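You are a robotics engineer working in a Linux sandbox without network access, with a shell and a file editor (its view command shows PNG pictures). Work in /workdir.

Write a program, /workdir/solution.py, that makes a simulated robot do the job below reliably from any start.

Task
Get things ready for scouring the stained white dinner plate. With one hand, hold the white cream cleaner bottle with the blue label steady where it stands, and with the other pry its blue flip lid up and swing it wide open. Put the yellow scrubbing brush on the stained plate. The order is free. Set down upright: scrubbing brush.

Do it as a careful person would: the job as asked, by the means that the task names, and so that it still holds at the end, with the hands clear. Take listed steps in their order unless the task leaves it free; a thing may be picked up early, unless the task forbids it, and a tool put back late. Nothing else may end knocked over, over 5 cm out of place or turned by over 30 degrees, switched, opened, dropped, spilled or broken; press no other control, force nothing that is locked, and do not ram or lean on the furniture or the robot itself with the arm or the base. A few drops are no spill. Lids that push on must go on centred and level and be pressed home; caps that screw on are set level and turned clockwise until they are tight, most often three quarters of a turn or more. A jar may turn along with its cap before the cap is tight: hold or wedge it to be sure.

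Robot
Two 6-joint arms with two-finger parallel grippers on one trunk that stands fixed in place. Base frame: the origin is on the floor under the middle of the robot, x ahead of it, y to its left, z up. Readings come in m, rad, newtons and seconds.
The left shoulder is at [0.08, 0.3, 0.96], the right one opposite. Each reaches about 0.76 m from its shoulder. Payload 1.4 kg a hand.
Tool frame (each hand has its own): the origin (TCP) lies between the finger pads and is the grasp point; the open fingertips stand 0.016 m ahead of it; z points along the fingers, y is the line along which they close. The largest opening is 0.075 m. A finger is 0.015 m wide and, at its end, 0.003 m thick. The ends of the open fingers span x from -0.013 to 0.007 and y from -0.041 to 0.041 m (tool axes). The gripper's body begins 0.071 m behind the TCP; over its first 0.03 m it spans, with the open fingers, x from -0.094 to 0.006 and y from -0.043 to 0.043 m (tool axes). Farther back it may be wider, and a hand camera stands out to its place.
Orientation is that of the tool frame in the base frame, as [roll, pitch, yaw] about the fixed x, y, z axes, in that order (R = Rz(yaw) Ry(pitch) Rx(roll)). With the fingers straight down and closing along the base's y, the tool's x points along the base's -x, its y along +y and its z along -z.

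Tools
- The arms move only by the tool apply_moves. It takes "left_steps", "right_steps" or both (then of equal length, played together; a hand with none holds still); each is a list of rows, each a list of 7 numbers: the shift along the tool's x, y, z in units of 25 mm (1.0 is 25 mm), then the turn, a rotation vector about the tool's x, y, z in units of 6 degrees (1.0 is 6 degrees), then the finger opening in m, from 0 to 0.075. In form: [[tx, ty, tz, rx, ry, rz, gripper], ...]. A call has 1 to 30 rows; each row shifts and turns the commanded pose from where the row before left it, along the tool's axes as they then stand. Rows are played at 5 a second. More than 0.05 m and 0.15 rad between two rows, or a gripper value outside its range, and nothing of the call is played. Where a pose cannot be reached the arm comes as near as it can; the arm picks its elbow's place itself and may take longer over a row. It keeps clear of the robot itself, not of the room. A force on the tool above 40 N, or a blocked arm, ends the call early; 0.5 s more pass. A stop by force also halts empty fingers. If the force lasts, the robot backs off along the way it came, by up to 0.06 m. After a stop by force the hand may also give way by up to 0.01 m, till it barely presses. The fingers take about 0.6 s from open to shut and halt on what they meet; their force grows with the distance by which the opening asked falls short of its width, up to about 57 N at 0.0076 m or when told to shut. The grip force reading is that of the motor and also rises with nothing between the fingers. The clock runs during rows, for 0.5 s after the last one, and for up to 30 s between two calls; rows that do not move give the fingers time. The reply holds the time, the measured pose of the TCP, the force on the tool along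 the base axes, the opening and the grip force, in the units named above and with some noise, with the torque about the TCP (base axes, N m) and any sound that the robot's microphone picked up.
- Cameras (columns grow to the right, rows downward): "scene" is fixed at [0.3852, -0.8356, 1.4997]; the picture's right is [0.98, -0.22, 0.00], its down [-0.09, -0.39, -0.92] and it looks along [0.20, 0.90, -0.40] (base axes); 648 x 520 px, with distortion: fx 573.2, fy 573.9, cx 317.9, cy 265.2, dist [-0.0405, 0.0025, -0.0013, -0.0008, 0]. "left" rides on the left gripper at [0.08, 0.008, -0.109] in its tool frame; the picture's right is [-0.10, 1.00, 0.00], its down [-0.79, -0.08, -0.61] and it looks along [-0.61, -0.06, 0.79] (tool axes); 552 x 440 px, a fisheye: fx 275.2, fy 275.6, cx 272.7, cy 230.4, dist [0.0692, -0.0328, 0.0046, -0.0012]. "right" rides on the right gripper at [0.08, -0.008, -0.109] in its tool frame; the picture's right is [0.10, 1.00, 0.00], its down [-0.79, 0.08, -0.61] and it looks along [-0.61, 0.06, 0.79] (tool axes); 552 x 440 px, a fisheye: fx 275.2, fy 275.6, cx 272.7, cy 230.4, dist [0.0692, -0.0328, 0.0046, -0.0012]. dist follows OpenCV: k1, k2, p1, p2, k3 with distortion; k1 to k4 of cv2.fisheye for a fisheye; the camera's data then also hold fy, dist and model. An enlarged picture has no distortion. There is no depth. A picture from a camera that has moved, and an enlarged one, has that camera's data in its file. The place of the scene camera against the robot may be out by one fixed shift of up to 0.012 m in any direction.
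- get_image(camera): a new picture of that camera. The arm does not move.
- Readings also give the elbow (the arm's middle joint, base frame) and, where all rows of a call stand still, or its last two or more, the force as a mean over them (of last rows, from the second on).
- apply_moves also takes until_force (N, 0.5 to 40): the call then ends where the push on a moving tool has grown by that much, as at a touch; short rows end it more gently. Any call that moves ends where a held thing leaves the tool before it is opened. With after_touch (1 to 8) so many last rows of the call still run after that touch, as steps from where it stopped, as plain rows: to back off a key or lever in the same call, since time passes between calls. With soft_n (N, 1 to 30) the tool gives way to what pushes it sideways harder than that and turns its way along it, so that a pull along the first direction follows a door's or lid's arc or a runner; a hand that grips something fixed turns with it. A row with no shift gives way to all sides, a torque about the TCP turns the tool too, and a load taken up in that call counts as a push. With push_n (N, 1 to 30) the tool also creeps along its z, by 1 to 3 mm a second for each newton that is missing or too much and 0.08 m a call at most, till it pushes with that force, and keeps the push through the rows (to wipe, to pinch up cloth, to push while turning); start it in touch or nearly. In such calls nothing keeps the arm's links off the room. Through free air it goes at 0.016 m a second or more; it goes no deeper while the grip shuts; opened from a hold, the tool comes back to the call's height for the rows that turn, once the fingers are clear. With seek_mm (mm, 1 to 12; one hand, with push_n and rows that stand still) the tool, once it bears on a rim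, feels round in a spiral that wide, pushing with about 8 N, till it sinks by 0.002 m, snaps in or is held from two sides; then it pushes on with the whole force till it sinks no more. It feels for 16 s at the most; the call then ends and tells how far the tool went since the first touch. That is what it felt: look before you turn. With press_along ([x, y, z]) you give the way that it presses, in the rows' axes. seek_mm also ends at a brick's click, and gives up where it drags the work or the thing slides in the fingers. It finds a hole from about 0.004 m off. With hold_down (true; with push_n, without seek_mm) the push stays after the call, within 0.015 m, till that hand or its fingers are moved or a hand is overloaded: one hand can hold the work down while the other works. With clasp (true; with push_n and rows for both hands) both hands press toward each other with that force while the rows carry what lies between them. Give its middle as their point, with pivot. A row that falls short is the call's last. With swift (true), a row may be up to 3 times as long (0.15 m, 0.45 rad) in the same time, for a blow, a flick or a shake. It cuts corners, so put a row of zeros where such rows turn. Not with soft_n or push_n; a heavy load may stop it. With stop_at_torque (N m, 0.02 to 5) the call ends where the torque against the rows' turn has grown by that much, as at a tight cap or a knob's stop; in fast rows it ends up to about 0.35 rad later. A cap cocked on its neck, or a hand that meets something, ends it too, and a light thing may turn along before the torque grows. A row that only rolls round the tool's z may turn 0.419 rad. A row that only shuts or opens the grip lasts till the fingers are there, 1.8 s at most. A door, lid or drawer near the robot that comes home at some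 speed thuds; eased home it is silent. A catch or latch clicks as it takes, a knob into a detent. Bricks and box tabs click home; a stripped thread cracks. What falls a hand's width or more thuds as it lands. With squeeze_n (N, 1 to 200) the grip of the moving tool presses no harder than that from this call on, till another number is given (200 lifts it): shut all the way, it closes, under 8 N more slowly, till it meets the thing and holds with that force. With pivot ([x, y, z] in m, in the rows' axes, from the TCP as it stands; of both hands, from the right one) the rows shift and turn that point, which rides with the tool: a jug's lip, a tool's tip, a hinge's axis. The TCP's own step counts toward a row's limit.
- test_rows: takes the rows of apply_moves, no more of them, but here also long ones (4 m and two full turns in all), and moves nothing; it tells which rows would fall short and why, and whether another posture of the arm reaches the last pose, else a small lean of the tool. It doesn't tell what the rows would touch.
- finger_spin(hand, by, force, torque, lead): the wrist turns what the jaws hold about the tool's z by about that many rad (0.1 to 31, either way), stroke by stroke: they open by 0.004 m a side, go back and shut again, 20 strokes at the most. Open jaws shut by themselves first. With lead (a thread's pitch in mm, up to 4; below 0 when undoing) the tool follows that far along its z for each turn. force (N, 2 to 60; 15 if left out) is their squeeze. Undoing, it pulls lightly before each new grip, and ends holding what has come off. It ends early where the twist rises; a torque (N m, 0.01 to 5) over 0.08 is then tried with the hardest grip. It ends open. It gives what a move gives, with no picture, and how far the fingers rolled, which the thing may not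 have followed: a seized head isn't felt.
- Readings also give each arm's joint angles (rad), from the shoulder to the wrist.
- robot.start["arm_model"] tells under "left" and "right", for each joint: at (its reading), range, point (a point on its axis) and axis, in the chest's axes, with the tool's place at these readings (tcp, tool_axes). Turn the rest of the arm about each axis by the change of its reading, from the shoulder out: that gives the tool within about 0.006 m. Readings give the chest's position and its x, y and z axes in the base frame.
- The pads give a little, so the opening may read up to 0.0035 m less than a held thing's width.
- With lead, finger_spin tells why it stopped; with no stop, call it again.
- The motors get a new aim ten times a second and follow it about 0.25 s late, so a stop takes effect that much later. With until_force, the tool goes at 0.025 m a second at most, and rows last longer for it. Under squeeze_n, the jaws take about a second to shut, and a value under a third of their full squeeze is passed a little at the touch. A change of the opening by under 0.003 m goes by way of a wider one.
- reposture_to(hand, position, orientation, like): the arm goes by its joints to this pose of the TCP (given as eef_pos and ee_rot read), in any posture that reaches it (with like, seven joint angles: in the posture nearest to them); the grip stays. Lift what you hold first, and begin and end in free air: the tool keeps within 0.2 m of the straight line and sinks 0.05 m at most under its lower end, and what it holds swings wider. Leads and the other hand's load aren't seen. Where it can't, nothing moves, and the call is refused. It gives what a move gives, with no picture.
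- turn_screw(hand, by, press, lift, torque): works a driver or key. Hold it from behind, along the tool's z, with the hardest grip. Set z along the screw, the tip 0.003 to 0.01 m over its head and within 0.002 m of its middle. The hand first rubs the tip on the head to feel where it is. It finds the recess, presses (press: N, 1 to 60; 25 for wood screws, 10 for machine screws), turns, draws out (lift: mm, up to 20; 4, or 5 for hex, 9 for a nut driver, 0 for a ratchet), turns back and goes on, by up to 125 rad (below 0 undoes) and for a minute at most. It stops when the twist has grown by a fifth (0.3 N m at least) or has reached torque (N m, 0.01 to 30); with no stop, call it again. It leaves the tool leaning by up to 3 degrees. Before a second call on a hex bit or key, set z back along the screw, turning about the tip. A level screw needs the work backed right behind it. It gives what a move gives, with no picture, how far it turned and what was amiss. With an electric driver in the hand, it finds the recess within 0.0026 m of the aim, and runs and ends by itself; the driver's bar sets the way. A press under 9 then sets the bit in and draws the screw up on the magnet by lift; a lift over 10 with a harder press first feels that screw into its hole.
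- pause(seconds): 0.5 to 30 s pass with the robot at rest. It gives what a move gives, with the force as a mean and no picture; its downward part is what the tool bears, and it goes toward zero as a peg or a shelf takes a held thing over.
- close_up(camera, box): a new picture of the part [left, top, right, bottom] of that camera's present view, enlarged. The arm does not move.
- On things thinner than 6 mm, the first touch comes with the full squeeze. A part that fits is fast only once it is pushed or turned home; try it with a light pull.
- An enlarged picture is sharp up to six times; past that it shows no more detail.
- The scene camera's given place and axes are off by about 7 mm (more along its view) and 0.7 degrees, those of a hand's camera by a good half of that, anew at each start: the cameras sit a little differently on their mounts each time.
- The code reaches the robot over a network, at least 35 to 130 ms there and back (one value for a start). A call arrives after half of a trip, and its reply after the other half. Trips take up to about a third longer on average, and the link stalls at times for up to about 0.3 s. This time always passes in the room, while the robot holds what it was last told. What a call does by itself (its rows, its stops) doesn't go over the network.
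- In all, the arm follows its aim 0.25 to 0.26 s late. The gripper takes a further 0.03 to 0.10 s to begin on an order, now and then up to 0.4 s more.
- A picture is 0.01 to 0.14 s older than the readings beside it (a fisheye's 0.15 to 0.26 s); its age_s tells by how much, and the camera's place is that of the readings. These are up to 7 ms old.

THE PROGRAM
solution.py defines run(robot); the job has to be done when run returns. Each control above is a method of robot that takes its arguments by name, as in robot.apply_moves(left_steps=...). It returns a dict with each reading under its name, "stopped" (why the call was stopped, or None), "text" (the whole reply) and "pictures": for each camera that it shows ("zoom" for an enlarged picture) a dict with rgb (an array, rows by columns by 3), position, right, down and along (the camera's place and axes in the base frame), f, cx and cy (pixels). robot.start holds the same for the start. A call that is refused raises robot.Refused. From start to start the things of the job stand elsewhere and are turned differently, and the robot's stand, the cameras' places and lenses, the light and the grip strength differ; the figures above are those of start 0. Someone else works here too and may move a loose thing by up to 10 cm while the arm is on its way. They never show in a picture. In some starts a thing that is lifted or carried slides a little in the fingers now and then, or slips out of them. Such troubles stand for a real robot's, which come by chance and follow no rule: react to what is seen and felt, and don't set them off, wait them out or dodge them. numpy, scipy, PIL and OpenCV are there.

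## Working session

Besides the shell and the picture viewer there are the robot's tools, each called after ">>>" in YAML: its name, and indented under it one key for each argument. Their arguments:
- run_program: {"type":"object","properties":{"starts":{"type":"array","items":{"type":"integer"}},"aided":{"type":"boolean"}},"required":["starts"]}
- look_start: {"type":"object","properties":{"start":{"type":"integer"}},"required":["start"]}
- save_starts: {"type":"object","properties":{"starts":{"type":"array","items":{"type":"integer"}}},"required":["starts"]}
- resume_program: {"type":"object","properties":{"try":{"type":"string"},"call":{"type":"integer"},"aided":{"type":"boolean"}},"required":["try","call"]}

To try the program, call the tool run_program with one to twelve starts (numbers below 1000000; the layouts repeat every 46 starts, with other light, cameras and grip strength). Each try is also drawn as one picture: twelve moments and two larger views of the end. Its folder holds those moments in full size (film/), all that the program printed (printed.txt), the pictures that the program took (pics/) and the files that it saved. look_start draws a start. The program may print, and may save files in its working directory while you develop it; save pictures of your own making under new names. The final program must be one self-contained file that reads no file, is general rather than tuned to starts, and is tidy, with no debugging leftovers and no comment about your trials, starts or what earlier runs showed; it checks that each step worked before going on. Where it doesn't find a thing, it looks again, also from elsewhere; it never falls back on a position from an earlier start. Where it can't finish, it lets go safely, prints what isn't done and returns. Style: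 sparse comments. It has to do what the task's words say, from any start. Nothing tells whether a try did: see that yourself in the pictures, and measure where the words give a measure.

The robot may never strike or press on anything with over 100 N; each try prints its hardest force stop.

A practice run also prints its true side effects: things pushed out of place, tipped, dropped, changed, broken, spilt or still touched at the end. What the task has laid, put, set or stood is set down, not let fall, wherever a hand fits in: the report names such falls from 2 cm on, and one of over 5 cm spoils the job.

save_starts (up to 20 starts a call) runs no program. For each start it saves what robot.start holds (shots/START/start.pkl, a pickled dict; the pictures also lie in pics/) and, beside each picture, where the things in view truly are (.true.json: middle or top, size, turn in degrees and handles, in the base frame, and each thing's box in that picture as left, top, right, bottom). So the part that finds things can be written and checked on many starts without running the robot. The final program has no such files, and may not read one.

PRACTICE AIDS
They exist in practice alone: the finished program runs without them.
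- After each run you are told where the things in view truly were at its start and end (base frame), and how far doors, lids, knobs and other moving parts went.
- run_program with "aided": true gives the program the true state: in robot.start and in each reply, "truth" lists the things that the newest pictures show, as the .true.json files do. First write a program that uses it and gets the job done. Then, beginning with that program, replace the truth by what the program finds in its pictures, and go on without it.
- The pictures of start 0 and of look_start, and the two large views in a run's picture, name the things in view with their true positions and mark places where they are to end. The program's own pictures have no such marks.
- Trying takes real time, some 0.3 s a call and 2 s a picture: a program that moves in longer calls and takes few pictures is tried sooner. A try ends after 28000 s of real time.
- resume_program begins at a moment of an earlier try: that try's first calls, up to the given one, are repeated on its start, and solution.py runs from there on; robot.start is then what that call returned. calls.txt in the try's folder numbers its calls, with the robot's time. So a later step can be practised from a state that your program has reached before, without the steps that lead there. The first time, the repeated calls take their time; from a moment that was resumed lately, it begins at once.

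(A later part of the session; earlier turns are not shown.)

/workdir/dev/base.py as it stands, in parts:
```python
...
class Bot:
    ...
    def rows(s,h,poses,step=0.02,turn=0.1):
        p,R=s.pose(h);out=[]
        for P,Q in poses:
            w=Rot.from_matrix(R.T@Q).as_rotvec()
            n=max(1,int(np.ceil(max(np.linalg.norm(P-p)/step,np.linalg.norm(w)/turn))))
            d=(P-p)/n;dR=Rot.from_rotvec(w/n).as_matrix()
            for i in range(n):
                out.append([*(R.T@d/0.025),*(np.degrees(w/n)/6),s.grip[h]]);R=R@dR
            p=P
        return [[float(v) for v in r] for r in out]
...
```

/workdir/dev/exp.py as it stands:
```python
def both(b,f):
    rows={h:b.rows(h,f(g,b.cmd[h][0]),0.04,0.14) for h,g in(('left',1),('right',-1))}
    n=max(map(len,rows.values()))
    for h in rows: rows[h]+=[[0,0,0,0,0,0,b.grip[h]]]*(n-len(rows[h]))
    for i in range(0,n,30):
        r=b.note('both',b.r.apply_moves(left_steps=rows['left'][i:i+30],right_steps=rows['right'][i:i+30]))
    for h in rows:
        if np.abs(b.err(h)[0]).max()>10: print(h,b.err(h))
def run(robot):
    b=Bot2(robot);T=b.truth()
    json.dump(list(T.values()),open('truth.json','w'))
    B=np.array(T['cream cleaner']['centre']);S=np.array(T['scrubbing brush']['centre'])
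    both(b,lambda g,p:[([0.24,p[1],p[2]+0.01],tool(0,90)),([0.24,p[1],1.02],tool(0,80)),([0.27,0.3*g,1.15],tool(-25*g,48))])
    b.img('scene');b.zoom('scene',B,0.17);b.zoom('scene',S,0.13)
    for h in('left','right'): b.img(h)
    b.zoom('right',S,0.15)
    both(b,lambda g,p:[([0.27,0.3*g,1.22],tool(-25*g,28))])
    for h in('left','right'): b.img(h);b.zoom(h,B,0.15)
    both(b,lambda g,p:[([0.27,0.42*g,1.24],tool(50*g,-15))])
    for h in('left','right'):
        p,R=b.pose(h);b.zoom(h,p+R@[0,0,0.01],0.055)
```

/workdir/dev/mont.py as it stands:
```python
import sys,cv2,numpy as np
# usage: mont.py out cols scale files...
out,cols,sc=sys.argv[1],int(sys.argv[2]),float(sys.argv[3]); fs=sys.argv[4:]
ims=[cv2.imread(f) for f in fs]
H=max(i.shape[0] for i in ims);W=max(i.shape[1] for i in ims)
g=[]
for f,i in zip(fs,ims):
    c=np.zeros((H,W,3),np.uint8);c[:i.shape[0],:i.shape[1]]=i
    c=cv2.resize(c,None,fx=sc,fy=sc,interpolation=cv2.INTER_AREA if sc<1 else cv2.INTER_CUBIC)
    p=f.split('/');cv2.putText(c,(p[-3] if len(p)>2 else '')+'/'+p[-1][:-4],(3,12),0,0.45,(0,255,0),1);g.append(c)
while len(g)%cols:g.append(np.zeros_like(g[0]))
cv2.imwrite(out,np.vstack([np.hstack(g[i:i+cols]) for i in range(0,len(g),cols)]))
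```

>>> run_program:
  starts: [0,1,2,3,4,5,6,18,27,42,14,20]
  aided: true

```text
start 0: the program crashed; ended at 0 s after 0 calls; force stops 0; side effects: none; picture: runs/023_start0/film.png
truly, at the start (base frame, m): cream cleaner middle [0.458, 0.198, 1.003], turned -83.0 degrees; cream cleaner flip lid middle [0.458, 0.198, 1.11], turned to -0.0 degrees (shut 0.0, open 150.0); scrubbing brush middle [0.485, -0.124, 0.942], turned 72.0 degrees; dinner plate middle [0.725, -0.1, 0.912], turned 107.0 degrees; dishwasher power button middle [0.395, 0.28, 0.771], slid to -0.0 (shut 0.0, open 0.002); dishwasher program dial middle [0.386, 0.22, 0.777], turned to 0.0 degrees (shut 0.0, open 240.0); dishwasher start button middle [0.395, -0.06, 0.771], slid to -0.0 (shut 0.0, open 0.002); middle cupboard drawer middle [0.606, -0.386, 0.771], slid to 0.0 (shut 0.0, open 0.473); teaspoon middle [0.65, -0.55, 0.907], turned -90.0 degrees
truly, at the end (base frame, m): cream cleaner middle [0.458, 0.198, 1.003], turned -83.0 degrees; cream cleaner flip lid middle [0.458, 0.198, 1.11], turned to -0.0 degrees (shut 0.0, open 150.0); scrubbing brush middle [0.485, -0.124, 0.942], turned 72.0 degrees; dinner plate middle [0.725, -0.1, 0.912], turned 107.0 degrees; dishwasher power button middle [0.395, 0.28, 0.771], slid to -0.0 (shut 0.0, open 0.002); dishwasher program dial middle [0.386, 0.22, 0.777], turned to 0.0 degrees (shut 0.0, open 240.0); dishwasher start button middle [0.395, -0.06, 0.771], slid to -0.0 (shut 0.0, open 0.002); middle cupboard drawer middle [0.606, -0.386, 0.771], slid to 0.0 (shut 0.0, open 0.473); teaspoon middle [0.65, -0.55, 0.907], turned -90.0 degrees
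truly, parts that move: cream cleaner flip lid turns from 0 (shut) to 150 (open) degrees: -0 at the start, -0 to -0 on the way, -0 at the end; dishwasher power button slides from 0 (shut) to 2 (open) mm: -0 at the start, -0 to -0 on the way, -0 at the end; dishwasher program dial turns from 0 (shut) to 240 (open) degrees: 0 at the start, 0 to 0 on the way, 0 at the end; dishwasher start button slides from 0 (shut) to 2 (open) mm: -0 at the start, -0 to -0 on the way, -0 at the end; middle cupboard drawer slides from 0 (shut) to 473 (open) mm: 0 at the start, 0 to 0 on the way, 0 at the end
Traceback (most recent call last):
  File "solution.py", line 213, in run
    both(b,lambda g,p:[([0.24,p[1],p[2]+0.01],tool(0,90)),([0.24,p[1],1.02],tool(0,80)),([0.27,0.3*g,1.15],tool(-25*g,48))])
    ~~~~^^^^^^^^^^^^^^^^^^^^^^^^^^^^^^^^^^^^^^^^^^^^^^^^^^^^^^^^^^^^^^^^^^^^^^^^^^^^^^^^^^^^^^^^^^^^^^^^^^^^^^^^^^^^^^^^^^^^
  File "solution.py", line 202, in both
    rows={h:b.rows(h,f(g,b.cmd[h][0]),0.04,0.14) for h,g in(('left',1),('right',-1))}
            ~~~~~~^^^^^^^^^^^^^^^^^^^^^^^^^^^^^^
  File "solution.py", line 90, in rows
    n=max(1,int(np.ceil(max(np.linalg.norm(P-p)/step,np.linalg.norm(w)/turn))))
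                                           ~^~
TypeError: unsupported operand type(s) for -: 'list' and 'list'

start 1: the program crashed; ended at 0 s after 0 calls; force stops 0; side effects: none; picture: runs/023_start1/film.png
truly, at the start (base frame, m): cream cleaner middle [0.497, 0.098, 1.003], turned 26.0 degrees; cream cleaner flip lid middle [0.497, 0.098, 1.11], turned to -0.0 degrees (shut 0.0, open 150.0); scrubbing brush middle [0.562, -0.091, 0.942], turned 33.0 degrees; dinner plate middle [0.82, -0.229, 0.912], turned -90.0 degrees; dishwasher start button middle [0.445, -0.26, 0.771], slid to -0.0 (shut 0.0, open 0.002); dishwasher power button middle [0.445, 0.08, 0.771], slid to -0.0 (shut 0.0, open 0.002); dishwasher program dial middle [0.436, 0.02, 0.777], turned to 0.0 degrees (shut 0.0, open 240.0)
truly, at the end (base frame, m): cream cleaner middle [0.497, 0.098, 1.003], turned 26.0 degrees; cream cleaner flip lid middle [0.497, 0.098, 1.11], turned to -0.0 degrees (shut 0.0, open 150.0); scrubbing brush middle [0.562, -0.091, 0.942], turned 33.0 degrees; dinner plate middle [0.82, -0.229, 0.912], turned -90.0 degrees; dishwasher start button middle [0.445, -0.26, 0.771], slid to -0.0 (shut 0.0, open 0.002); dishwasher power button middle [0.445, 0.08, 0.771], slid to -0.0 (shut 0.0, open 0.002); dishwasher program dial middle [0.436, 0.02, 0.777], turned to 0.0 degrees (shut 0.0, open 240.0)
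truly, parts that move: cream cleaner flip lid turns from 0 (shut) to 150 (open) degrees: -0 at the start, -0 to -0 on the way, -0 at the end; dishwasher start button slides from 0 (shut) to 2 (open) mm: -0 at the start, -0 to -0 on the way, -0 at the end; dishwasher power button slides from 0 (shut) to 2 (open) mm: -0 at the start, -0 to -0 on the way, -0 at the end; dishwasher program dial turns from 0 (shut) to 240 (open) degrees: 0 at the start, 0 to 0 on the way, 0 at the end
Traceback (most recent call last):
  File "solution.py", line 213, in run
    both(b,lambda g,p:[([0.24,p[1],p[2]+0.01],tool(0,90)),([0.24,p[1],1.02],tool(0,80)),([0.27,0.3*g,1.15],tool(-25*g,48))])
    ~~~~^^^^^^^^^^^^^^^^^^^^^^^^^^^^^^^^^^^^^^^^^^^^^^^^^^^^^^^^^^^^^^^^^^^^^^^^^^^^^^^^^^^^^^^^^^^^^^^^^^^^^^^^^^^^^^^^^^^^
  File "solution.py", line 202, in both
    rows={h:b.rows(h,f(g,b.cmd[h][0]),0.04,0.14) for h,g in(('left',1),('right',-1))}
            ~~~~~~^^^^^^^^^^^^^^^^^^^^^^^^^^^^^^
  File "solution.py", line 90, in rows
    n=max(1,int(np.ceil(max(np.linalg.norm(P-p)/step,np.linalg.norm(w)/turn))))
                                           ~^~
TypeError: unsupported operand type(s) for -: 'list' and 'list'

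start 2: the program crashed; ended at 0 s after 0 calls; force stops 0; side effects: none; picture: runs/023_start2/film.png
truly, at the start (base frame, m): cream cleaner middle [0.592, 0.163, 1.003], turned 71.0 degrees; cream cleaner flip lid middle [0.592, 0.163, 1.11], turned to -0.0 degrees (shut 0.0, open 150.0); scrubbing brush middle [0.549, -0.143, 0.942], turned -46.0 degrees; dinner plate middle [0.823, -0.181, 0.912], turned -78.0 degrees; dishwasher start button middle [0.495, -0.21, 0.771], slid to -0.0 (shut 0.0, open 0.002); dishwasher power button middle [0.495, 0.13, 0.771], slid to -0.0 (shut 0.0, open 0.002); dishwasher program dial middle [0.486, 0.07, 0.777], turned to 0.0 degrees (shut 0.0, open 240.0); middle cupboard drawer middle [0.706, -0.536, 0.771], slid to 0.0 (shut 0.0, open 0.473)
truly, at the end (base frame, m): cream cleaner middle [0.592, 0.163, 1.003], turned 71.0 degrees; cream cleaner flip lid middle [0.592, 0.163, 1.11], turned to -0.0 degrees (shut 0.0, open 150.0); scrubbing brush middle [0.549, -0.143, 0.942], turned -46.0 degrees; dinner plate middle [0.823, -0.181, 0.912], turned -78.0 degrees; dishwasher start button middle [0.495, -0.21, 0.771], slid to -0.0 (shut 0.0, open 0.002); dishwasher power button middle [0.495, 0.13, 0.771], slid to -0.0 (shut 0.0, open 0.002); dishwasher program dial middle [0.486, 0.07, 0.777], turned to 0.0 degrees (shut 0.0, open 240.0); middle cupboard drawer middle [0.706, -0.536, 0.771], slid to 0.0 (shut 0.0, open 0.473)
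truly, parts that move: cream cleaner flip lid turns from 0 (shut) to 150 (open) degrees: -0 at the start, -0 to -0 on the way, -0 at the end; dishwasher start button slides from 0 (shut) to 2 (open) mm: -0 at the start, -0 to -0 on the way, -0 at the end; dishwasher power button slides from 0 (shut) to 2 (open) mm: -0 at the start, -0 to -0 on the way, -0 at the end; dishwasher program dial turns from 0 (shut) to 240 (open) degrees: 0 at the start, 0 to 0 on the way, 0 at the end; middle cupboard drawer slides from 0 (shut) to 473 (open) mm: 0 at the start, 0 to 0 on the way, 0 at the end
Traceback (most recent call last):
  File "solution.py", line 213, in run
    both(b,lambda g,p:[([0.24,p[1],p[2]+0.01],tool(0,90)),([0.24,p[1],1.02],tool(0,80)),([0.27,0.3*g,1.15],tool(-25*g,48))])
    ~~~~^^^^^^^^^^^^^^^^^^^^^^^^^^^^^^^^^^^^^^^^^^^^^^^^^^^^^^^^^^^^^^^^^^^^^^^^^^^^^^^^^^^^^^^^^^^^^^^^^^^^^^^^^^^^^^^^^^^^
  File "solution.py", line 202, in both
    rows={h:b.rows(h,f(g,b.cmd[h][0]),0.04,0.14) for h,g in(('left',1),('right',-1))}
            ~~~~~~^^^^^^^^^^^^^^^^^^^^^^^^^^^^^^
  File "solution.py", line 90, in rows
    n=max(1,int(np.ceil(max(np.linalg.norm(P-p)/step,np.linalg.norm(w)/turn))))
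                                           ~^~
TypeError: unsupported operand type(s) for -: 'list' and 'list'

start 3: the program crashed; ended at 0 s after 0 calls; force stops 0; side effects: none; picture: runs/023_start3/film.png
truly, at the start (base frame, m): cream cleaner middle [0.498, 0.051, 1.003], turned 23.0 degrees; cream cleaner flip lid middle [0.498, 0.051, 1.11], turned to -0.0 degrees (shut 0.0, open 150.0); scrubbing brush middle [0.434, -0.127, 0.942], turned -58.0 degrees; dinner plate middle [0.72, -0.077, 0.912], turned -90.0 degrees; dishwasher power button middle [0.345, 0.18, 0.771], slid to -0.0 (shut 0.0, open 0.002); dishwasher program dial middle [0.336, 0.12, 0.777], turned to 0.0 degrees (shut 0.0, open 240.0); dishwasher start button middle [0.345, -0.16, 0.771], slid to -0.0 (shut 0.0, open 0.002); middle cupboard drawer middle [0.556, -0.486, 0.771], slid to 0.0 (shut 0.0, open 0.473); teaspoon middle [0.6, -0.65, 0.907], turned -90.0 degrees
truly, at the end (base frame, m): cream cleaner middle [0.498, 0.051, 1.003], turned 23.0 degrees; cream cleaner flip lid middle [0.498, 0.051, 1.11], turned to -0.0 degrees (shut 0.0, open 150.0); scrubbing brush middle [0.434, -0.127, 0.942], turned -58.0 degrees; dinner plate middle [0.72, -0.077, 0.912], turned -90.0 degrees; dishwasher power button middle [0.345, 0.18, 0.771], slid to -0.0 (shut 0.0, open 0.002); dishwasher program dial middle [0.336, 0.12, 0.777], turned to 0.0 degrees (shut 0.0, open 240.0); dishwasher start button middle [0.345, -0.16, 0.771], slid to -0.0 (shut 0.0, open 0.002); middle cupboard drawer middle [0.556, -0.486, 0.771], slid to 0.0 (shut 0.0, open 0.473); teaspoon middle [0.6, -0.65, 0.907], turned -90.0 degrees
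truly, parts that move: cream cleaner flip lid turns from 0 (shut) to 150 (open) degrees: -0 at the start, -0 to -0 on the way, -0 at the end; dishwasher power button slides from 0 (shut) to 2 (open) mm: -0 at the start, -0 to -0 on the way, -0 at the end; dishwasher program dial turns from 0 (shut) to 240 (open) degrees: 0 at the start, 0 to 0 on the way, 0 at the end; dishwasher start button slides from 0 (shut) to 2 (open) mm: -0 at the start, -0 to -0 on the way, -0 at the end; middle cupboard drawer slides from 0 (shut) to 473 (open) mm: 0 at the start, 0 to 0 on the way, 0 at the end
Traceback (most recent call last):
  File "solution.py", line 213, in run
    both(b,lambda g,p:[([0.24,p[1],p[2]+0.01],tool(0,90)),([0.24,p[1],1.02],tool(0,80)),([0.27,0.3*g,1.15],tool(-25*g,48))])
    ~~~~^^^^^^^^^^^^^^^^^^^^^^^^^^^^^^^^^^^^^^^^^^^^^^^^^^^^^^^^^^^^^^^^^^^^^^^^^^^^^^^^^^^^^^^^^^^^^^^^^^^^^^^^^^^^^^^^^^^^
  File "solution.py", line 202, in both
    rows={h:b.rows(h,f(g,b.cmd[h][0]),0.04,0.14) for h,g in(('left',1),('right',-1))}
            ~~~~~~^^^^^^^^^^^^^^^^^^^^^^^^^^^^^^
  File "solution.py", line 90, in rows
    n=max(1,int(np.ceil(max(np.linalg.norm(P-p)/step,np.linalg.norm(w)/turn))))
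                                           ~^~
TypeError: unsupported operand type(s) for -: 'list' and 'list'

start 4: the program crashed; ended at 0 s after 0 calls; force stops 0; side effects: none; picture: runs/023_start4/film.png
truly, at the start (base frame, m): cream cleaner middle [0.602, 0.1, 1.003], turned 18.0 degrees; cream cleaner flip lid middle [0.602, 0.1, 1.11], turned to -0.0 degrees (shut 0.0, open 150.0); scrubbing brush middle [0.507, -0.074, 0.942], turned 43.0 degrees; dinner plate middle [0.77, -0.271, 0.912], turned -90.0 degrees; dishwasher start button middle [0.395, -0.31, 0.771], slid to -0.0 (shut 0.0, open 0.002); dishwasher power button middle [0.395, 0.03, 0.771], slid to -0.0 (shut 0.0, open 0.002); dishwasher program dial middle [0.386, -0.03, 0.777], turned to 0.0 degrees (shut 0.0, open 240.0); dishwasher tablet middle [0.629, 0.603, 0.903], turned -126.0 degrees; washing-up liquid bottle middle [0.754, 0.444, 0.966], turned -135.0 degrees; striped dishcloth middle [0.714, 0.534, 0.922], its own corners [[0.71, 0.453, 0.913], [0.708, 0.455, 0.91], [0.713, 0.452, 0.924], [0.712, 0.452, 0.918]], 27% lying open; checked tea towel middle [0.749, 0.504, 0.903], its own corners [[0.77, 0.353, 0.899], [0.769, 0.355, 0.896], [0.771, 0.35, 0.926], [0.771, 0.348, 0.921]], 27% lying open; bottle cap middle [0.756, 0.444, 1.019], turned -135.0 degrees; pull nozzle middle [0.756, 0.444, 1.037], slid to -0.0 (shut 0.0, open 0.004); dishwasher tablet middle [0.655, 0.654, 0.904], turned -126.0 degrees; scouring sponge middle [0.792, 0.5, 0.922]; sink plug middle [0.792, 0.5, 0.948], turned -133.0 degrees
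truly, at the end (base frame, m): cream cleaner middle [0.602, 0.1, 1.003], turned 18.0 degrees; cream cleaner flip lid middle [0.602, 0.1, 1.11], turned to -0.0 degrees (shut 0.0, open 150.0); scrubbing brush middle [0.507, -0.074, 0.942], turned 43.0 degrees; dinner plate middle [0.77, -0.271, 0.912], turned -90.0 degrees; dishwasher start button middle [0.395, -0.31, 0.771], slid to -0.0 (shut 0.0, open 0.002); dishwasher power button middle [0.395, 0.03, 0.771], slid to -0.0 (shut 0.0, open 0.002); dishwasher program dial middle [0.386, -0.03, 0.777], turned to 0.0 degrees (shut 0.0, open 240.0); dishwasher tablet middle [0.629, 0.603, 0.903], turned -126.0 degrees; washing-up liquid bottle middle [0.754, 0.444, 0.966], turned -135.0 degrees; striped dishcloth middle [0.714, 0.534, 0.922], its own corners [[0.71, 0.453, 0.913], [0.708, 0.455, 0.91], [0.713, 0.452, 0.924], [0.712, 0.452, 0.918]], 27% lying open; checked tea towel middle [0.749, 0.504, 0.903], its own corners [[0.77, 0.353, 0.899], [0.769, 0.355, 0.896], [0.771, 0.35, 0.926], [0.771, 0.348, 0.921]], 27% lying open; bottle cap middle [0.756, 0.444, 1.019], turned -135.0 degrees; pull nozzle middle [0.756, 0.444, 1.037], slid to -0.0 (shut 0.0, open 0.004); dishwasher tablet middle [0.655, 0.654, 0.904], turned -126.0 degrees; scouring sponge middle [0.792, 0.5, 0.922]; sink plug middle [0.792, 0.5, 0.948], turned -133.0 degrees
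truly, parts that move: cream cleaner flip lid turns from 0 (shut) to 150 (open) degrees: -0 at the start, -0 to -0 on the way, -0 at the end; dishwasher start button slides from 0 (shut) to 2 (open) mm: -0 at the start, -0 to -0 on the way, -0 at the end; dishwasher power button slides from 0 (shut) to 2 (open) mm: -0 at the start, -0 to -0 on the way, -0 at the end; dishwasher program dial turns from 0 (shut) to 240 (open) degrees: 0 at the start, 0 to 0 on the way, 0 at the end; pull nozzle slides from 0 (shut) to 4 (open) mm: -0 at the start, -0 to -0 on the way, -0 at the end
Traceback (most recent call last):
  File "solution.py", line 213, in run
    both(b,lambda g,p:[([0.24,p[1],p[2]+0.01],tool(0,90)),([0.24,p[1],1.02],tool(0,80)),([0.27,0.3*g,1.15],tool(-25*g,48))])
    ~~~~^^^^^^^^^^^^^^^^^^^^^^^^^^^^^^^^^^^^^^^^^^^^^^^^^^^^^^^^^^^^^^^^^^^^^^^^^^^^^^^^^^^^^^^^^^^^^^^^^^^^^^^^^^^^^^^^^^^^
  File "solution.py", line 202, in both
    rows={h:b.rows(h,f(g,b.cmd[h][0]),0.04,0.14) for h,g in(('left',1),('right',-1))}
            ~~~~~~^^^^^^^^^^^^^^^^^^^^^^^^^^^^^^
  File "solution.py", line 90, in rows
    n=max(1,int(np.ceil(max(np.linalg.norm(P-p)/step,np.linalg.norm(w)/turn))))
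                                           ~^~
TypeError: unsupported operand type(s) for -: 'list' and 'list'

start 5: the program crashed; ended at 0 s after 0 calls; force stops 0; side effects: none; picture: runs/023_start5/film.png
truly, at the start (base frame, m): cream cleaner middle [0.522, 0.207, 1.003], turned 86.0 degrees; cream cleaner flip lid middle [0.522, 0.207, 1.11], turned to -0.0 degrees (shut 0.0, open 150.0); scrubbing brush middle [0.514, -0.081, 0.942], turned -138.0 degrees; dinner plate middle [0.82, -0.194, 0.912], turned -90.0 degrees; dishwasher power button middle [0.445, 0.28, 0.771], slid to -0.0 (shut 0.0, open 0.002); dishwasher program dial middle [0.436, 0.22, 0.777], turned to 0.0 degrees (shut 0.0, open 240.0); dishwasher start button middle [0.445, -0.06, 0.771], slid to -0.0 (shut 0.0, open 0.002); middle cupboard drawer middle [0.656, -0.386, 0.771], slid to 0.0 (shut 0.0, open 0.473)
truly, at the end (base frame, m): cream cleaner middle [0.522, 0.207, 1.003], turned 86.0 degrees; cream cleaner flip lid middle [0.522, 0.207, 1.11], turned to -0.0 degrees (shut 0.0, open 150.0); scrubbing brush middle [0.514, -0.081, 0.942], turned -138.0 degrees; dinner plate middle [0.82, -0.194, 0.912], turned -90.0 degrees; dishwasher power button middle [0.445, 0.28, 0.771], slid to -0.0 (shut 0.0, open 0.002); dishwasher program dial middle [0.436, 0.22, 0.777], turned to 0.0 degrees (shut 0.0, open 240.0); dishwasher start button middle [0.445, -0.06, 0.771], slid to -0.0 (shut 0.0, open 0.002); middle cupboard drawer middle [0.656, -0.386, 0.771], slid to 0.0 (shut 0.0, open 0.473)
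truly, parts that move: cream cleaner flip lid turns from 0 (shut) to 150 (open) degrees: -0 at the start, -0 to -0 on the way, -0 at the end; dishwasher power button slides from 0 (shut) to 2 (open) mm: -0 at the start, -0 to -0 on the way, -0 at the end; dishwasher program dial turns from 0 (shut) to 240 (open) degrees: 0 at the start, 0 to 0 on the way, 0 at the end; dishwasher start button slides from 0 (shut) to 2 (open) mm: -0 at the start, -0 to -0 on the way, -0 at the end; middle cupboard drawer slides from 0 (shut) to 473 (open) mm: 0 at the start, 0 to 0 on the way, 0 at the end
Traceback (most recent call last):
  File "solution.py", line 213, in run
    both(b,lambda g,p:[([0.24,p[1],p[2]+0.01],tool(0,90)),([0.24,p[1],1.02],tool(0,80)),([0.27,0.3*g,1.15],tool(-25*g,48))])
    ~~~~^^^^^^^^^^^^^^^^^^^^^^^^^^^^^^^^^^^^^^^^^^^^^^^^^^^^^^^^^^^^^^^^^^^^^^^^^^^^^^^^^^^^^^^^^^^^^^^^^^^^^^^^^^^^^^^^^^^^
  File "solution.py", line 202, in both
    rows={h:b.rows(h,f(g,b.cmd[h][0]),0.04,0.14) for h,g in(('left',1),('right',-1))}
            ~~~~~~^^^^^^^^^^^^^^^^^^^^^^^^^^^^^^
  File "solution.py", line 90, in rows
    n=max(1,int(np.ceil(max(np.linalg.norm(P-p)/step,np.linalg.norm(w)/turn))))
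                                           ~^~
TypeError: unsupported operand type(s) for -: 'list' and 'list'

start 6: the program crashed; ended at 0 s after 0 calls; force stops 0; side effects: none; picture: runs/023_start6/film.png
truly, at the start (base frame, m): cream cleaner middle [0.564, 0.151, 1.003], turned 169.0 degrees; cream cleaner flip lid middle [0.564, 0.151, 1.11], turned to -0.0 degrees (shut 0.0, open 150.0); scrubbing brush middle [0.467, 0.016, 0.942], turned -153.0 degrees; dinner plate middle [0.72, -0.085, 0.912], turned -90.0 degrees; dishwasher program dial middle [0.336, 0.32, 0.777], turned to 0.0 degrees (shut 0.0, open 240.0); dishwasher power button middle [0.345, 0.38, 0.771], slid to -0.0 (shut 0.0, open 0.002); dishwasher start button middle [0.345, 0.04, 0.771], slid to -0.0 (shut 0.0, open 0.002); teaspoon middle [0.6, -0.45, 0.907], turned -90.0 degrees; mug middle [0.6, -0.668, 0.947], turned -90.0 degrees
truly, at the end (base frame, m): cream cleaner middle [0.564, 0.151, 1.003], turned 169.0 degrees; cream cleaner flip lid middle [0.564, 0.151, 1.11], turned to -0.0 degrees (shut 0.0, open 150.0); scrubbing brush middle [0.467, 0.016, 0.942], turned -153.0 degrees; dinner plate middle [0.72, -0.085, 0.912], turned -90.0 degrees; dishwasher program dial middle [0.336, 0.32, 0.777], turned to 0.0 degrees (shut 0.0, open 240.0); dishwasher power button middle [0.345, 0.38, 0.771], slid to -0.0 (shut 0.0, open 0.002); dishwasher start button middle [0.345, 0.04, 0.771], slid to -0.0 (shut 0.0, open 0.002); teaspoon middle [0.6, -0.45, 0.907], turned -90.0 degrees; mug middle [0.6, -0.668, 0.947], turned -90.0 degrees
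truly, parts that move: cream cleaner flip lid turns from 0 (shut) to 150 (open) degrees: -0 at the start, -0 to -0 on the way, -0 at the end; dishwasher program dial turns from 0 (shut) to 240 (open) degrees: 0 at the start, 0 to 0 on the way, 0 at the end; dishwasher power button slides from 0 (shut) to 2 (open) mm: -0 at the start, -0 to -0 on the way, -0 at the end; dishwasher start button slides from 0 (shut) to 2 (open) mm: -0 at the start, -0 to -0 on the way, -0 at the end
Traceback (most recent call last):
  File "solution.py", line 213, in run
    both(b,lambda g,p:[([0.24,p[1],p[2]+0.01],tool(0,90)),([0.24,p[1],1.02],tool(0,80)),([0.27,0.3*g,1.15],tool(-25*g,48))])
    ~~~~^^^^^^^^^^^^^^^^^^^^^^^^^^^^^^^^^^^^^^^^^^^^^^^^^^^^^^^^^^^^^^^^^^^^^^^^^^^^^^^^^^^^^^^^^^^^^^^^^^^^^^^^^^^^^^^^^^^^
  File "solution.py", line 202, in both
    rows={h:b.rows(h,f(g,b.cmd[h][0]),0.04,0.14) for h,g in(('left',1),('right',-1))}
            ~~~~~~^^^^^^^^^^^^^^^^^^^^^^^^^^^^^^
  File "solution.py", line 90, in rows
    n=max(1,int(np.ceil(max(np.linalg.norm(P-p)/step,np.linalg.norm(w)/turn))))
                                           ~^~
TypeError: unsupported operand type(s) for -: 'list' and 'list'

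start 18: the program crashed; ended at 0 s after 0 calls; force stops 0; side effects: none; picture: runs/023_start18/film.png
truly, at the start (base frame, m): cream cleaner middle [0.393, 0.281, 1.003], turned 98.0 degrees; cream cleaner flip lid middle [0.393, 0.281, 1.11], turned to -0.0 degrees (shut 0.0, open 150.0); scrubbing brush middle [0.433, 0.156, 0.942], turned -180.0 degrees; dinner plate middle [0.751, -0.033, 0.912], turned 179.0 degrees; dishwasher start button middle [0.395, -0.06, 0.771], slid to -0.0 (shut 0.0, open 0.002); middle cupboard drawer middle [0.606, -0.386, 0.771], slid to 0.0 (shut 0.0, open 0.473); dishwasher power button middle [0.395, 0.28, 0.771], slid to -0.0 (shut 0.0, open 0.002); dishwasher program dial middle [0.386, 0.22, 0.777], turned to 0.0 degrees (shut 0.0, open 240.0); teaspoon middle [0.65, -0.55, 0.907], turned -90.0 degrees
truly, at the end (base frame, m): cream cleaner middle [0.393, 0.281, 1.003], turned 98.0 degrees; cream cleaner flip lid middle [0.393, 0.281, 1.11], turned to -0.0 degrees (shut 0.0, open 150.0); scrubbing brush middle [0.433, 0.156, 0.942], turned -180.0 degrees; dinner plate middle [0.751, -0.033, 0.912], turned 179.0 degrees; dishwasher start button middle [0.395, -0.06, 0.771], slid to -0.0 (shut 0.0, open 0.002); middle cupboard drawer middle [0.606, -0.386, 0.771], slid to 0.0 (shut 0.0, open 0.473); dishwasher power button middle [0.395, 0.28, 0.771], slid to -0.0 (shut 0.0, open 0.002); dishwasher program dial middle [0.386, 0.22, 0.777], turned to 0.0 degrees (shut 0.0, open 240.0); teaspoon middle [0.65, -0.55, 0.907], turned -90.0 degrees
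truly, parts that move: cream cleaner flip lid turns from 0 (shut) to 150 (open) degrees: -0 at the start, -0 to -0 on the way, -0 at the end; dishwasher start button slides from 0 (shut) to 2 (open) mm: -0 at the start, -0 to -0 on the way, -0 at the end; middle cupboard drawer slides from 0 (shut) to 473 (open) mm: 0 at the start, 0 to 0 on the way, 0 at the end; dishwasher power button slides from 0 (shut) to 2 (open) mm: -0 at the start, -0 to -0 on the way, -0 at the end; dishwasher program dial turns from 0 (shut) to 240 (open) degrees: 0 at the start, 0 to 0 on the way, 0 at the end
Traceback (most recent call last):
  File "solution.py", line 213, in run
    both(b,lambda g,p:[([0.24,p[1],p[2]+0.01],tool(0,90)),([0.24,p[1],1.02],tool(0,80)),([0.27,0.3*g,1.15],tool(-25*g,48))])
    ~~~~^^^^^^^^^^^^^^^^^^^^^^^^^^^^^^^^^^^^^^^^^^^^^^^^^^^^^^^^^^^^^^^^^^^^^^^^^^^^^^^^^^^^^^^^^^^^^^^^^^^^^^^^^^^^^^^^^^^^
  File "solution.py", line 202, in both
    rows={h:b.rows(h,f(g,b.cmd[h][0]),0.04,0.14) for h,g in(('left',1),('right',-1))}
            ~~~~~~^^^^^^^^^^^^^^^^^^^^^^^^^^^^^^
  File "solution.py", line 90, in rows
    n=max(1,int(np.ceil(max(np.linalg.norm(P-p)/step,np.linalg.norm(w)/turn))))
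                                           ~^~
TypeError: unsupported operand type(s) for -: 'list' and 'list'

start 27: the program crashed; ended at 0 s after 0 calls; force stops 0; side effects: none; picture: runs/023_start27/film.png
truly, at the start (base frame, m): cream cleaner middle [0.632, 0.268, 1.003], turned -62.0 degrees; cream cleaner flip lid middle [0.632, 0.268, 1.11], turned to -0.0 degrees (shut 0.0, open 150.0); scrubbing brush middle [0.573, -0.041, 0.942], turned -93.0 degrees; dinner plate middle [0.803, -0.082, 0.912], turned 86.0 degrees; dishwasher power button middle [0.445, 0.23, 0.771], slid to -0.0 (shut 0.0, open 0.002); dishwasher program dial middle [0.436, 0.17, 0.777], turned to 0.0 degrees (shut 0.0, open 240.0); dishwasher start button middle [0.445, -0.11, 0.771], slid to -0.0 (shut 0.0, open 0.002); middle cupboard drawer middle [0.656, -0.436, 0.771], slid to 0.0 (shut 0.0, open 0.473)
truly, at the end (base frame, m): cream cleaner middle [0.632, 0.268, 1.003], turned -62.0 degrees; cream cleaner flip lid middle [0.632, 0.268, 1.11], turned to -0.0 degrees (shut 0.0, open 150.0); scrubbing brush middle [0.573, -0.041, 0.942], turned -93.0 degrees; dinner plate middle [0.803, -0.082, 0.912], turned 86.0 degrees; dishwasher power button middle [0.445, 0.23, 0.771], slid to -0.0 (shut 0.0, open 0.002); dishwasher program dial middle [0.436, 0.17, 0.777], turned to 0.0 degrees (shut 0.0, open 240.0); dishwasher start button middle [0.445, -0.11, 0.771], slid to -0.0 (shut 0.0, open 0.002); middle cupboard drawer middle [0.656, -0.436, 0.771], slid to 0.0 (shut 0.0, open 0.473)
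truly, parts that move: cream cleaner flip lid turns from 0 (shut) to 150 (open) degrees: -0 at the start, -0 to -0 on the way, -0 at the end; dishwasher power button slides from 0 (shut) to 2 (open) mm: -0 at the start, -0 to -0 on the way, -0 at the end; dishwasher program dial turns from 0 (shut) to 240 (open) degrees: 0 at the start, 0 to 0 on the way, 0 at the end; dishwasher start button slides from 0 (shut) to 2 (open) mm: -0 at the start, -0 to -0 on the way, -0 at the end; middle cupboard drawer slides from 0 (shut) to 473 (open) mm: 0 at the start, 0 to 0 on the way, 0 at the end
Traceback (most recent call last):
  File "solution.py", line 213, in run
    both(b,lambda g,p:[([0.24,p[1],p[2]+0.01],tool(0,90)),([0.24,p[1],1.02],tool(0,80)),([0.27,0.3*g,1.15],tool(-25*g,48))])
    ~~~~^^^^^^^^^^^^^^^^^^^^^^^^^^^^^^^^^^^^^^^^^^^^^^^^^^^^^^^^^^^^^^^^^^^^^^^^^^^^^^^^^^^^^^^^^^^^^^^^^^^^^^^^^^^^^^^^^^^^
  File "solution.py", line 202, in both
    rows={h:b.rows(h,f(g,b.cmd[h][0]),0.04,0.14) for h,g in(('left',1),('right',-1))}
            ~~~~~~^^^^^^^^^^^^^^^^^^^^^^^^^^^^^^
  File "solution.py", line 90, in rows
    n=max(1,int(np.ceil(max(np.linalg.norm(P-p)/step,np.linalg.norm(w)/turn))))
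                                           ~^~
TypeError: unsupported operand type(s) for -: 'list' and 'list'

start 42: the program crashed; ended at 0 s after 0 calls; force stops 0; side effects: none; picture: runs/023_start42/film.png
truly, at the start (base frame, m): cream cleaner middle [0.64, -0.118, 1.003], turned -47.0 degrees; cream cleaner flip lid middle [0.64, -0.118, 1.11], turned to -0.0 degrees (shut 0.0, open 150.0); scrubbing brush middle [0.471, -0.336, 0.942], turned 32.0 degrees; dinner plate middle [0.622, -0.609, 0.912], turned -135.0 degrees; dishwasher program dial middle [0.464, -0.223, 0.777], turned to 0.0 degrees (shut 0.0, open 240.0); dishwasher start button middle [0.272, -0.428, 0.771], slid to -0.0 (shut 0.0, open 0.002); dishwasher power button middle [0.512, -0.187, 0.771], slid to -0.0 (shut 0.0, open 0.002)
truly, at the end (base frame, m): cream cleaner middle [0.64, -0.118, 1.003], turned -47.0 degrees; cream cleaner flip lid middle [0.64, -0.118, 1.11], turned to -0.0 degrees (shut 0.0, open 150.0); scrubbing brush middle [0.471, -0.336, 0.942], turned 32.0 degrees; dinner plate middle [0.622, -0.609, 0.912], turned -135.0 degrees; dishwasher program dial middle [0.464, -0.223, 0.777], turned to 0.0 degrees (shut 0.0, open 240.0); dishwasher start button middle [0.272, -0.428, 0.771], slid to -0.0 (shut 0.0, open 0.002); dishwasher power button middle [0.512, -0.187, 0.771], slid to -0.0 (shut 0.0, open 0.002)
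truly, parts that move: cream cleaner flip lid turns from 0 (shut) to 150 (open) degrees: -0 at the start, -0 to -0 on the way, -0 at the end; dishwasher program dial turns from 0 (shut) to 240 (open) degrees: 0 at the start, 0 to 0 on the way, 0 at the end; dishwasher start button slides from 0 (shut) to 2 (open) mm: -0 at the start, -0 to -0 on the way, -0 at the end; dishwasher power button slides from 0 (shut) to 2 (open) mm: -0 at the start, -0 to -0 on the way, -0 at the end
Traceback (most recent call last):
  File "solution.py", line 213, in run
    both(b,lambda g,p:[([0.24,p[1],p[2]+0.01],tool(0,90)),([0.24,p[1],1.02],tool(0,80)),([0.27,0.3*g,1.15],tool(-25*g,48))])
    ~~~~^^^^^^^^^^^^^^^^^^^^^^^^^^^^^^^^^^^^^^^^^^^^^^^^^^^^^^^^^^^^^^^^^^^^^^^^^^^^^^^^^^^^^^^^^^^^^^^^^^^^^^^^^^^^^^^^^^^^
  File "solution.py", line 202, in both
    rows={h:b.rows(h,f(g,b.cmd[h][0]),0.04,0.14) for h,g in(('left',1),('right',-1))}
            ~~~~~~^^^^^^^^^^^^^^^^^^^^^^^^^^^^^^
  File "solution.py", line 90, in rows
    n=max(1,int(np.ceil(max(np.linalg.norm(P-p)/step,np.linalg.norm(w)/turn))))
                                           ~^~
TypeError: unsupported operand type(s) for -: 'list' and 'list'

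start 14: the program crashed; ended at 0 s after 0 calls; force stops 0; side effects: none; picture: runs/023_start14/film.png
truly, at the start (base frame, m): cream cleaner middle [0.588, 0.196, 1.003], turned -145.0 degrees; cream cleaner flip lid middle [0.588, 0.196, 1.11], turned to -0.0 degrees (shut 0.0, open 150.0); scrubbing brush middle [0.514, -0.113, 0.942], turned 85.0 degrees; dinner plate middle [0.785, -0.166, 0.912], turned 94.0 degrees; dishwasher start button middle [0.495, -0.21, 0.771], slid to -0.0 (shut 0.0, open 0.002); dishwasher power button middle [0.495, 0.13, 0.771], slid to -0.0 (shut 0.0, open 0.002); dishwasher program dial middle [0.486, 0.07, 0.777], turned to 0.0 degrees (shut 0.0, open 240.0); middle cupboard drawer middle [0.706, -0.536, 0.771], slid to 0.0 (shut 0.0, open 0.473)
truly, at the end (base frame, m): cream cleaner middle [0.588, 0.196, 1.003], turned -145.0 degrees; cream cleaner flip lid middle [0.588, 0.196, 1.11], turned to -0.0 degrees (shut 0.0, open 150.0); scrubbing brush middle [0.514, -0.113, 0.942], turned 85.0 degrees; dinner plate middle [0.785, -0.166, 0.912], turned 94.0 degrees; dishwasher start button middle [0.495, -0.21, 0.771], slid to -0.0 (shut 0.0, open 0.002); dishwasher power button middle [0.495, 0.13, 0.771], slid to -0.0 (shut 0.0, open 0.002); dishwasher program dial middle [0.486, 0.07, 0.777], turned to 0.0 degrees (shut 0.0, open 240.0); middle cupboard drawer middle [0.706, -0.536, 0.771], slid to 0.0 (shut 0.0, open 0.473)
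truly, parts that move: cream cleaner flip lid turns from 0 (shut) to 150 (open) degrees: -0 at the start, -0 to -0 on the way, -0 at the end; dishwasher start button slides from 0 (shut) to 2 (open) mm: -0 at the start, -0 to -0 on the way, -0 at the end; dishwasher power button slides from 0 (shut) to 2 (open) mm: -0 at the start, -0 to -0 on the way, -0 at the end; dishwasher program dial turns from 0 (shut) to 240 (open) degrees: 0 at the start, 0 to 0 on the way, 0 at the end; middle cupboard drawer slides from 0 (shut) to 473 (open) mm: 0 at the start, 0 to 0 on the way, 0 at the end
Traceback (most recent call last):
  File "solution.py", line 213, in run
    both(b,lambda g,p:[([0.24,p[1],p[2]+0.01],tool(0,90)),([0.24,p[1],1.02],tool(0,80)),([0.27,0.3*g,1.15],tool(-25*g,48))])
    ~~~~^^^^^^^^^^^^^^^^^^^^^^^^^^^^^^^^^^^^^^^^^^^^^^^^^^^^^^^^^^^^^^^^^^^^^^^^^^^^^^^^^^^^^^^^^^^^^^^^^^^^^^^^^^^^^^^^^^^^
  File "solution.py", line 202, in both
    rows={h:b.rows(h,f(g,b.cmd[h][0]),0.04,0.14) for h,g in(('left',1),('right',-1))}
            ~~~~~~^^^^^^^^^^^^^^^^^^^^^^^^^^^^^^
  File "solution.py", line 90, in rows
    n=max(1,int(np.ceil(max(np.linalg.norm(P-p)/step,np.linalg.norm(w)/turn))))
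                                           ~^~
TypeError: unsupported operand type(s) for -: 'list' and 'list'

start 20: the program crashed; ended at 0 s after 0 calls; force stops 0; side effects: none; picture: runs/023_start20/film.png
truly, at the start (base frame, m): cream cleaner middle [0.605, 0.04, 1.003], turned 110.0 degrees; cream cleaner flip lid middle [0.605, 0.04, 1.11], turned to -0.0 degrees (shut 0.0, open 150.0); scrubbing brush middle [0.467, -0.019, 0.942], turned 101.0 degrees; dinner plate middle [0.82, -0.187, 0.912], turned -90.0 degrees; dishwasher power button middle [0.445, 0.28, 0.771], slid to -0.0 (shut 0.0, open 0.002); dishwasher program dial middle [0.436, 0.22, 0.777], turned to 0.0 degrees (shut 0.0, open 240.0); dishwasher start button middle [0.445, -0.06, 0.771], slid to -0.0 (shut 0.0, open 0.002); middle cupboard drawer middle [0.656, -0.386, 0.771], slid to 0.0 (shut 0.0, open 0.473)
truly, at the end (base frame, m): cream cleaner middle [0.605, 0.04, 1.003], turned 110.0 degrees; cream cleaner flip lid middle [0.605, 0.04, 1.11], turned to -0.0 degrees (shut 0.0, open 150.0); scrubbing brush middle [0.467, -0.019, 0.942], turned 101.0 degrees; dinner plate middle [0.82, -0.187, 0.912], turned -90.0 degrees; dishwasher power button middle [0.445, 0.28, 0.771], slid to -0.0 (shut 0.0, open 0.002); dishwasher program dial middle [0.436, 0.22, 0.777], turned to 0.0 degrees (shut 0.0, open 240.0); dishwasher start button middle [0.445, -0.06, 0.771], slid to -0.0 (shut 0.0, open 0.002); middle cupboard drawer middle [0.656, -0.386, 0.771], slid to 0.0 (shut 0.0, open 0.473)
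truly, parts that move: cream cleaner flip lid turns from 0 (shut) to 150 (open) degrees: -0 at the start, -0 to -0 on the way, -0 at the end; dishwasher power button slides from 0 (shut) to 2 (open) mm: -0 at the start, -0 to -0 on the way, -0 at the end; dishwasher program dial turns from 0 (shut) to 240 (open) degrees: 0 at the start, 0 to 0 on the way, 0 at the end; dishwasher start button slides from 0 (shut) to 2 (open) mm: -0 at the start, -0 to -0 on the way, -0 at the end; middle cupboard drawer slides from 0 (shut) to 473 (open) mm: 0 at the start, 0 to 0 on the way, 0 at the end
Traceback (most recent call last):
  File "solution.py", line 213, in run
    both(b,lambda g,p:[([0.24,p[1],p[2]+0.01],tool(0,90)),([0.24,p[1],1.02],tool(0,80)),([0.27,0.3*g,1.15],tool(-25*g,48))])
    ~~~~^^^^^^^^^^^^^^^^^^^^^^^^^^^^^^^^^^^^^^^^^^^^^^^^^^^^^^^^^^^^^^^^^^^^^^^^^^^^^^^^^^^^^^^^^^^^^^^^^^^^^^^^^^^^^^^^^^^^
  File "solution.py", line 202, in both
    rows={h:b.rows(h,f(g,b.cmd[h][0]),0.04,0.14) for h,g in(('left',1),('right',-1))}
            ~~~~~~^^^^^^^^^^^^^^^^^^^^^^^^^^^^^^
  File "solution.py", line 90, in rows
    n=max(1,int(np.ceil(max(np.linalg.norm(P-p)/step,np.linalg.norm(w)/turn))))
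                                           ~^~
TypeError: unsupported operand type(s) for -: 'list' and 'list'
```

```bash
cd /workdir; rm -rf runs/023_*; python3 - <<'E'
s=open('dev/base.py').read()
s=s.replace("        for P,Q in poses:\n","        for P,Q in poses:\n            P=np.array(P,float)\n")
open('dev/base.py','w').write(s)
E
cat dev/base.py dev/vis.py dev/exp.py > solution.py
```

```text
(no output)
```

>>> run_program:
  starts: [18]
  aided: true

```text
start 18: the program ran to its end; ended at 6 s after 15 calls; force stops 0; side effects: none; picture: runs/024_start18/film.png
truly, at the start (base frame, m): cream cleaner middle [0.393, 0.281, 1.003], turned 98.0 degrees; cream cleaner flip lid middle [0.393, 0.281, 1.11], turned to -0.0 degrees (shut 0.0, open 150.0); scrubbing brush middle [0.433, 0.156, 0.942], turned -180.0 degrees; dinner plate middle [0.751, -0.033, 0.912], turned 179.0 degrees; dishwasher start button middle [0.395, -0.06, 0.771], slid to -0.0 (shut 0.0, open 0.002); middle cupboard drawer middle [0.606, -0.386, 0.771], slid to 0.0 (shut 0.0, open 0.473); dishwasher power button middle [0.395, 0.28, 0.771], slid to -0.0 (shut 0.0, open 0.002); dishwasher program dial middle [0.386, 0.22, 0.777], turned to 0.0 degrees (shut 0.0, open 240.0); teaspoon middle [0.65, -0.55, 0.907], turned -90.0 degrees
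truly, at the end (base frame, m): cream cleaner middle [0.393, 0.281, 1.003], turned 98.0 degrees; cream cleaner flip lid middle [0.393, 0.281, 1.11], turned to -0.0 degrees (shut 0.0, open 150.0); scrubbing brush middle [0.433, 0.156, 0.942], turned -180.0 degrees; dinner plate middle [0.751, -0.033, 0.912], turned 179.0 degrees; middle cupboard drawer middle [0.606, -0.386, 0.771], slid to 0.0 (shut 0.0, open 0.473); teaspoon middle [0.65, -0.55, 0.907], turned -90.0 degrees; dishwasher start button middle [0.395, -0.06, 0.771], slid to -0.0 (shut 0.0, open 0.002)
truly, parts that move: cream cleaner flip lid turns from 0 (shut) to 150 (open) degrees: -0 at the start, -0 to -0 on the way, -0 at the end; dishwasher start button slides from 0 (shut) to 2 (open) mm: -0 at the start, -0 to -0 on the way, -0 at the end; middle cupboard drawer slides from 0 (shut) to 473 (open) mm: 0 at the start, 0 to 0 on the way, 0 at the end; dishwasher power button slides from 0 (shut) to 2 (open) mm: -0 at the start, -0 to -0 on the way, -0 at the end; dishwasher program dial turns from 0 (shut) to 240 (open) degrees: 0 at the start, 0 to 0 on the way, 0 at the end
left (array([ -33.3,  162.4, -115.6]), array([ -9.7,  41.4, -24. ]))
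right (array([   3.4,   -0.9, -261. ]), array([ 9.1, 41.5, 23.9]))
left (array([  12.7,  161.9, -136.3]), array([-16.6,  42.3, -19.8]))
right (array([  45.5,    0. , -281.8]), array([16.5, 42.6, 19.7]))
left (array([  -9.4,  150.1, -100.2]), array([-13.5,  19. ,  42.3]))
right (array([  28.5,   16.1, -250. ]), array([ 10.3,  21.7, -41.9]))
```

```bash
cd /workdir; d=$(ls -d runs/* | tail -1); python3 dev/mont.py dev/m.png 4 0.6 $d/pics/*.png; ls $d/pics/*.png | wc -l
```

```text
15
```

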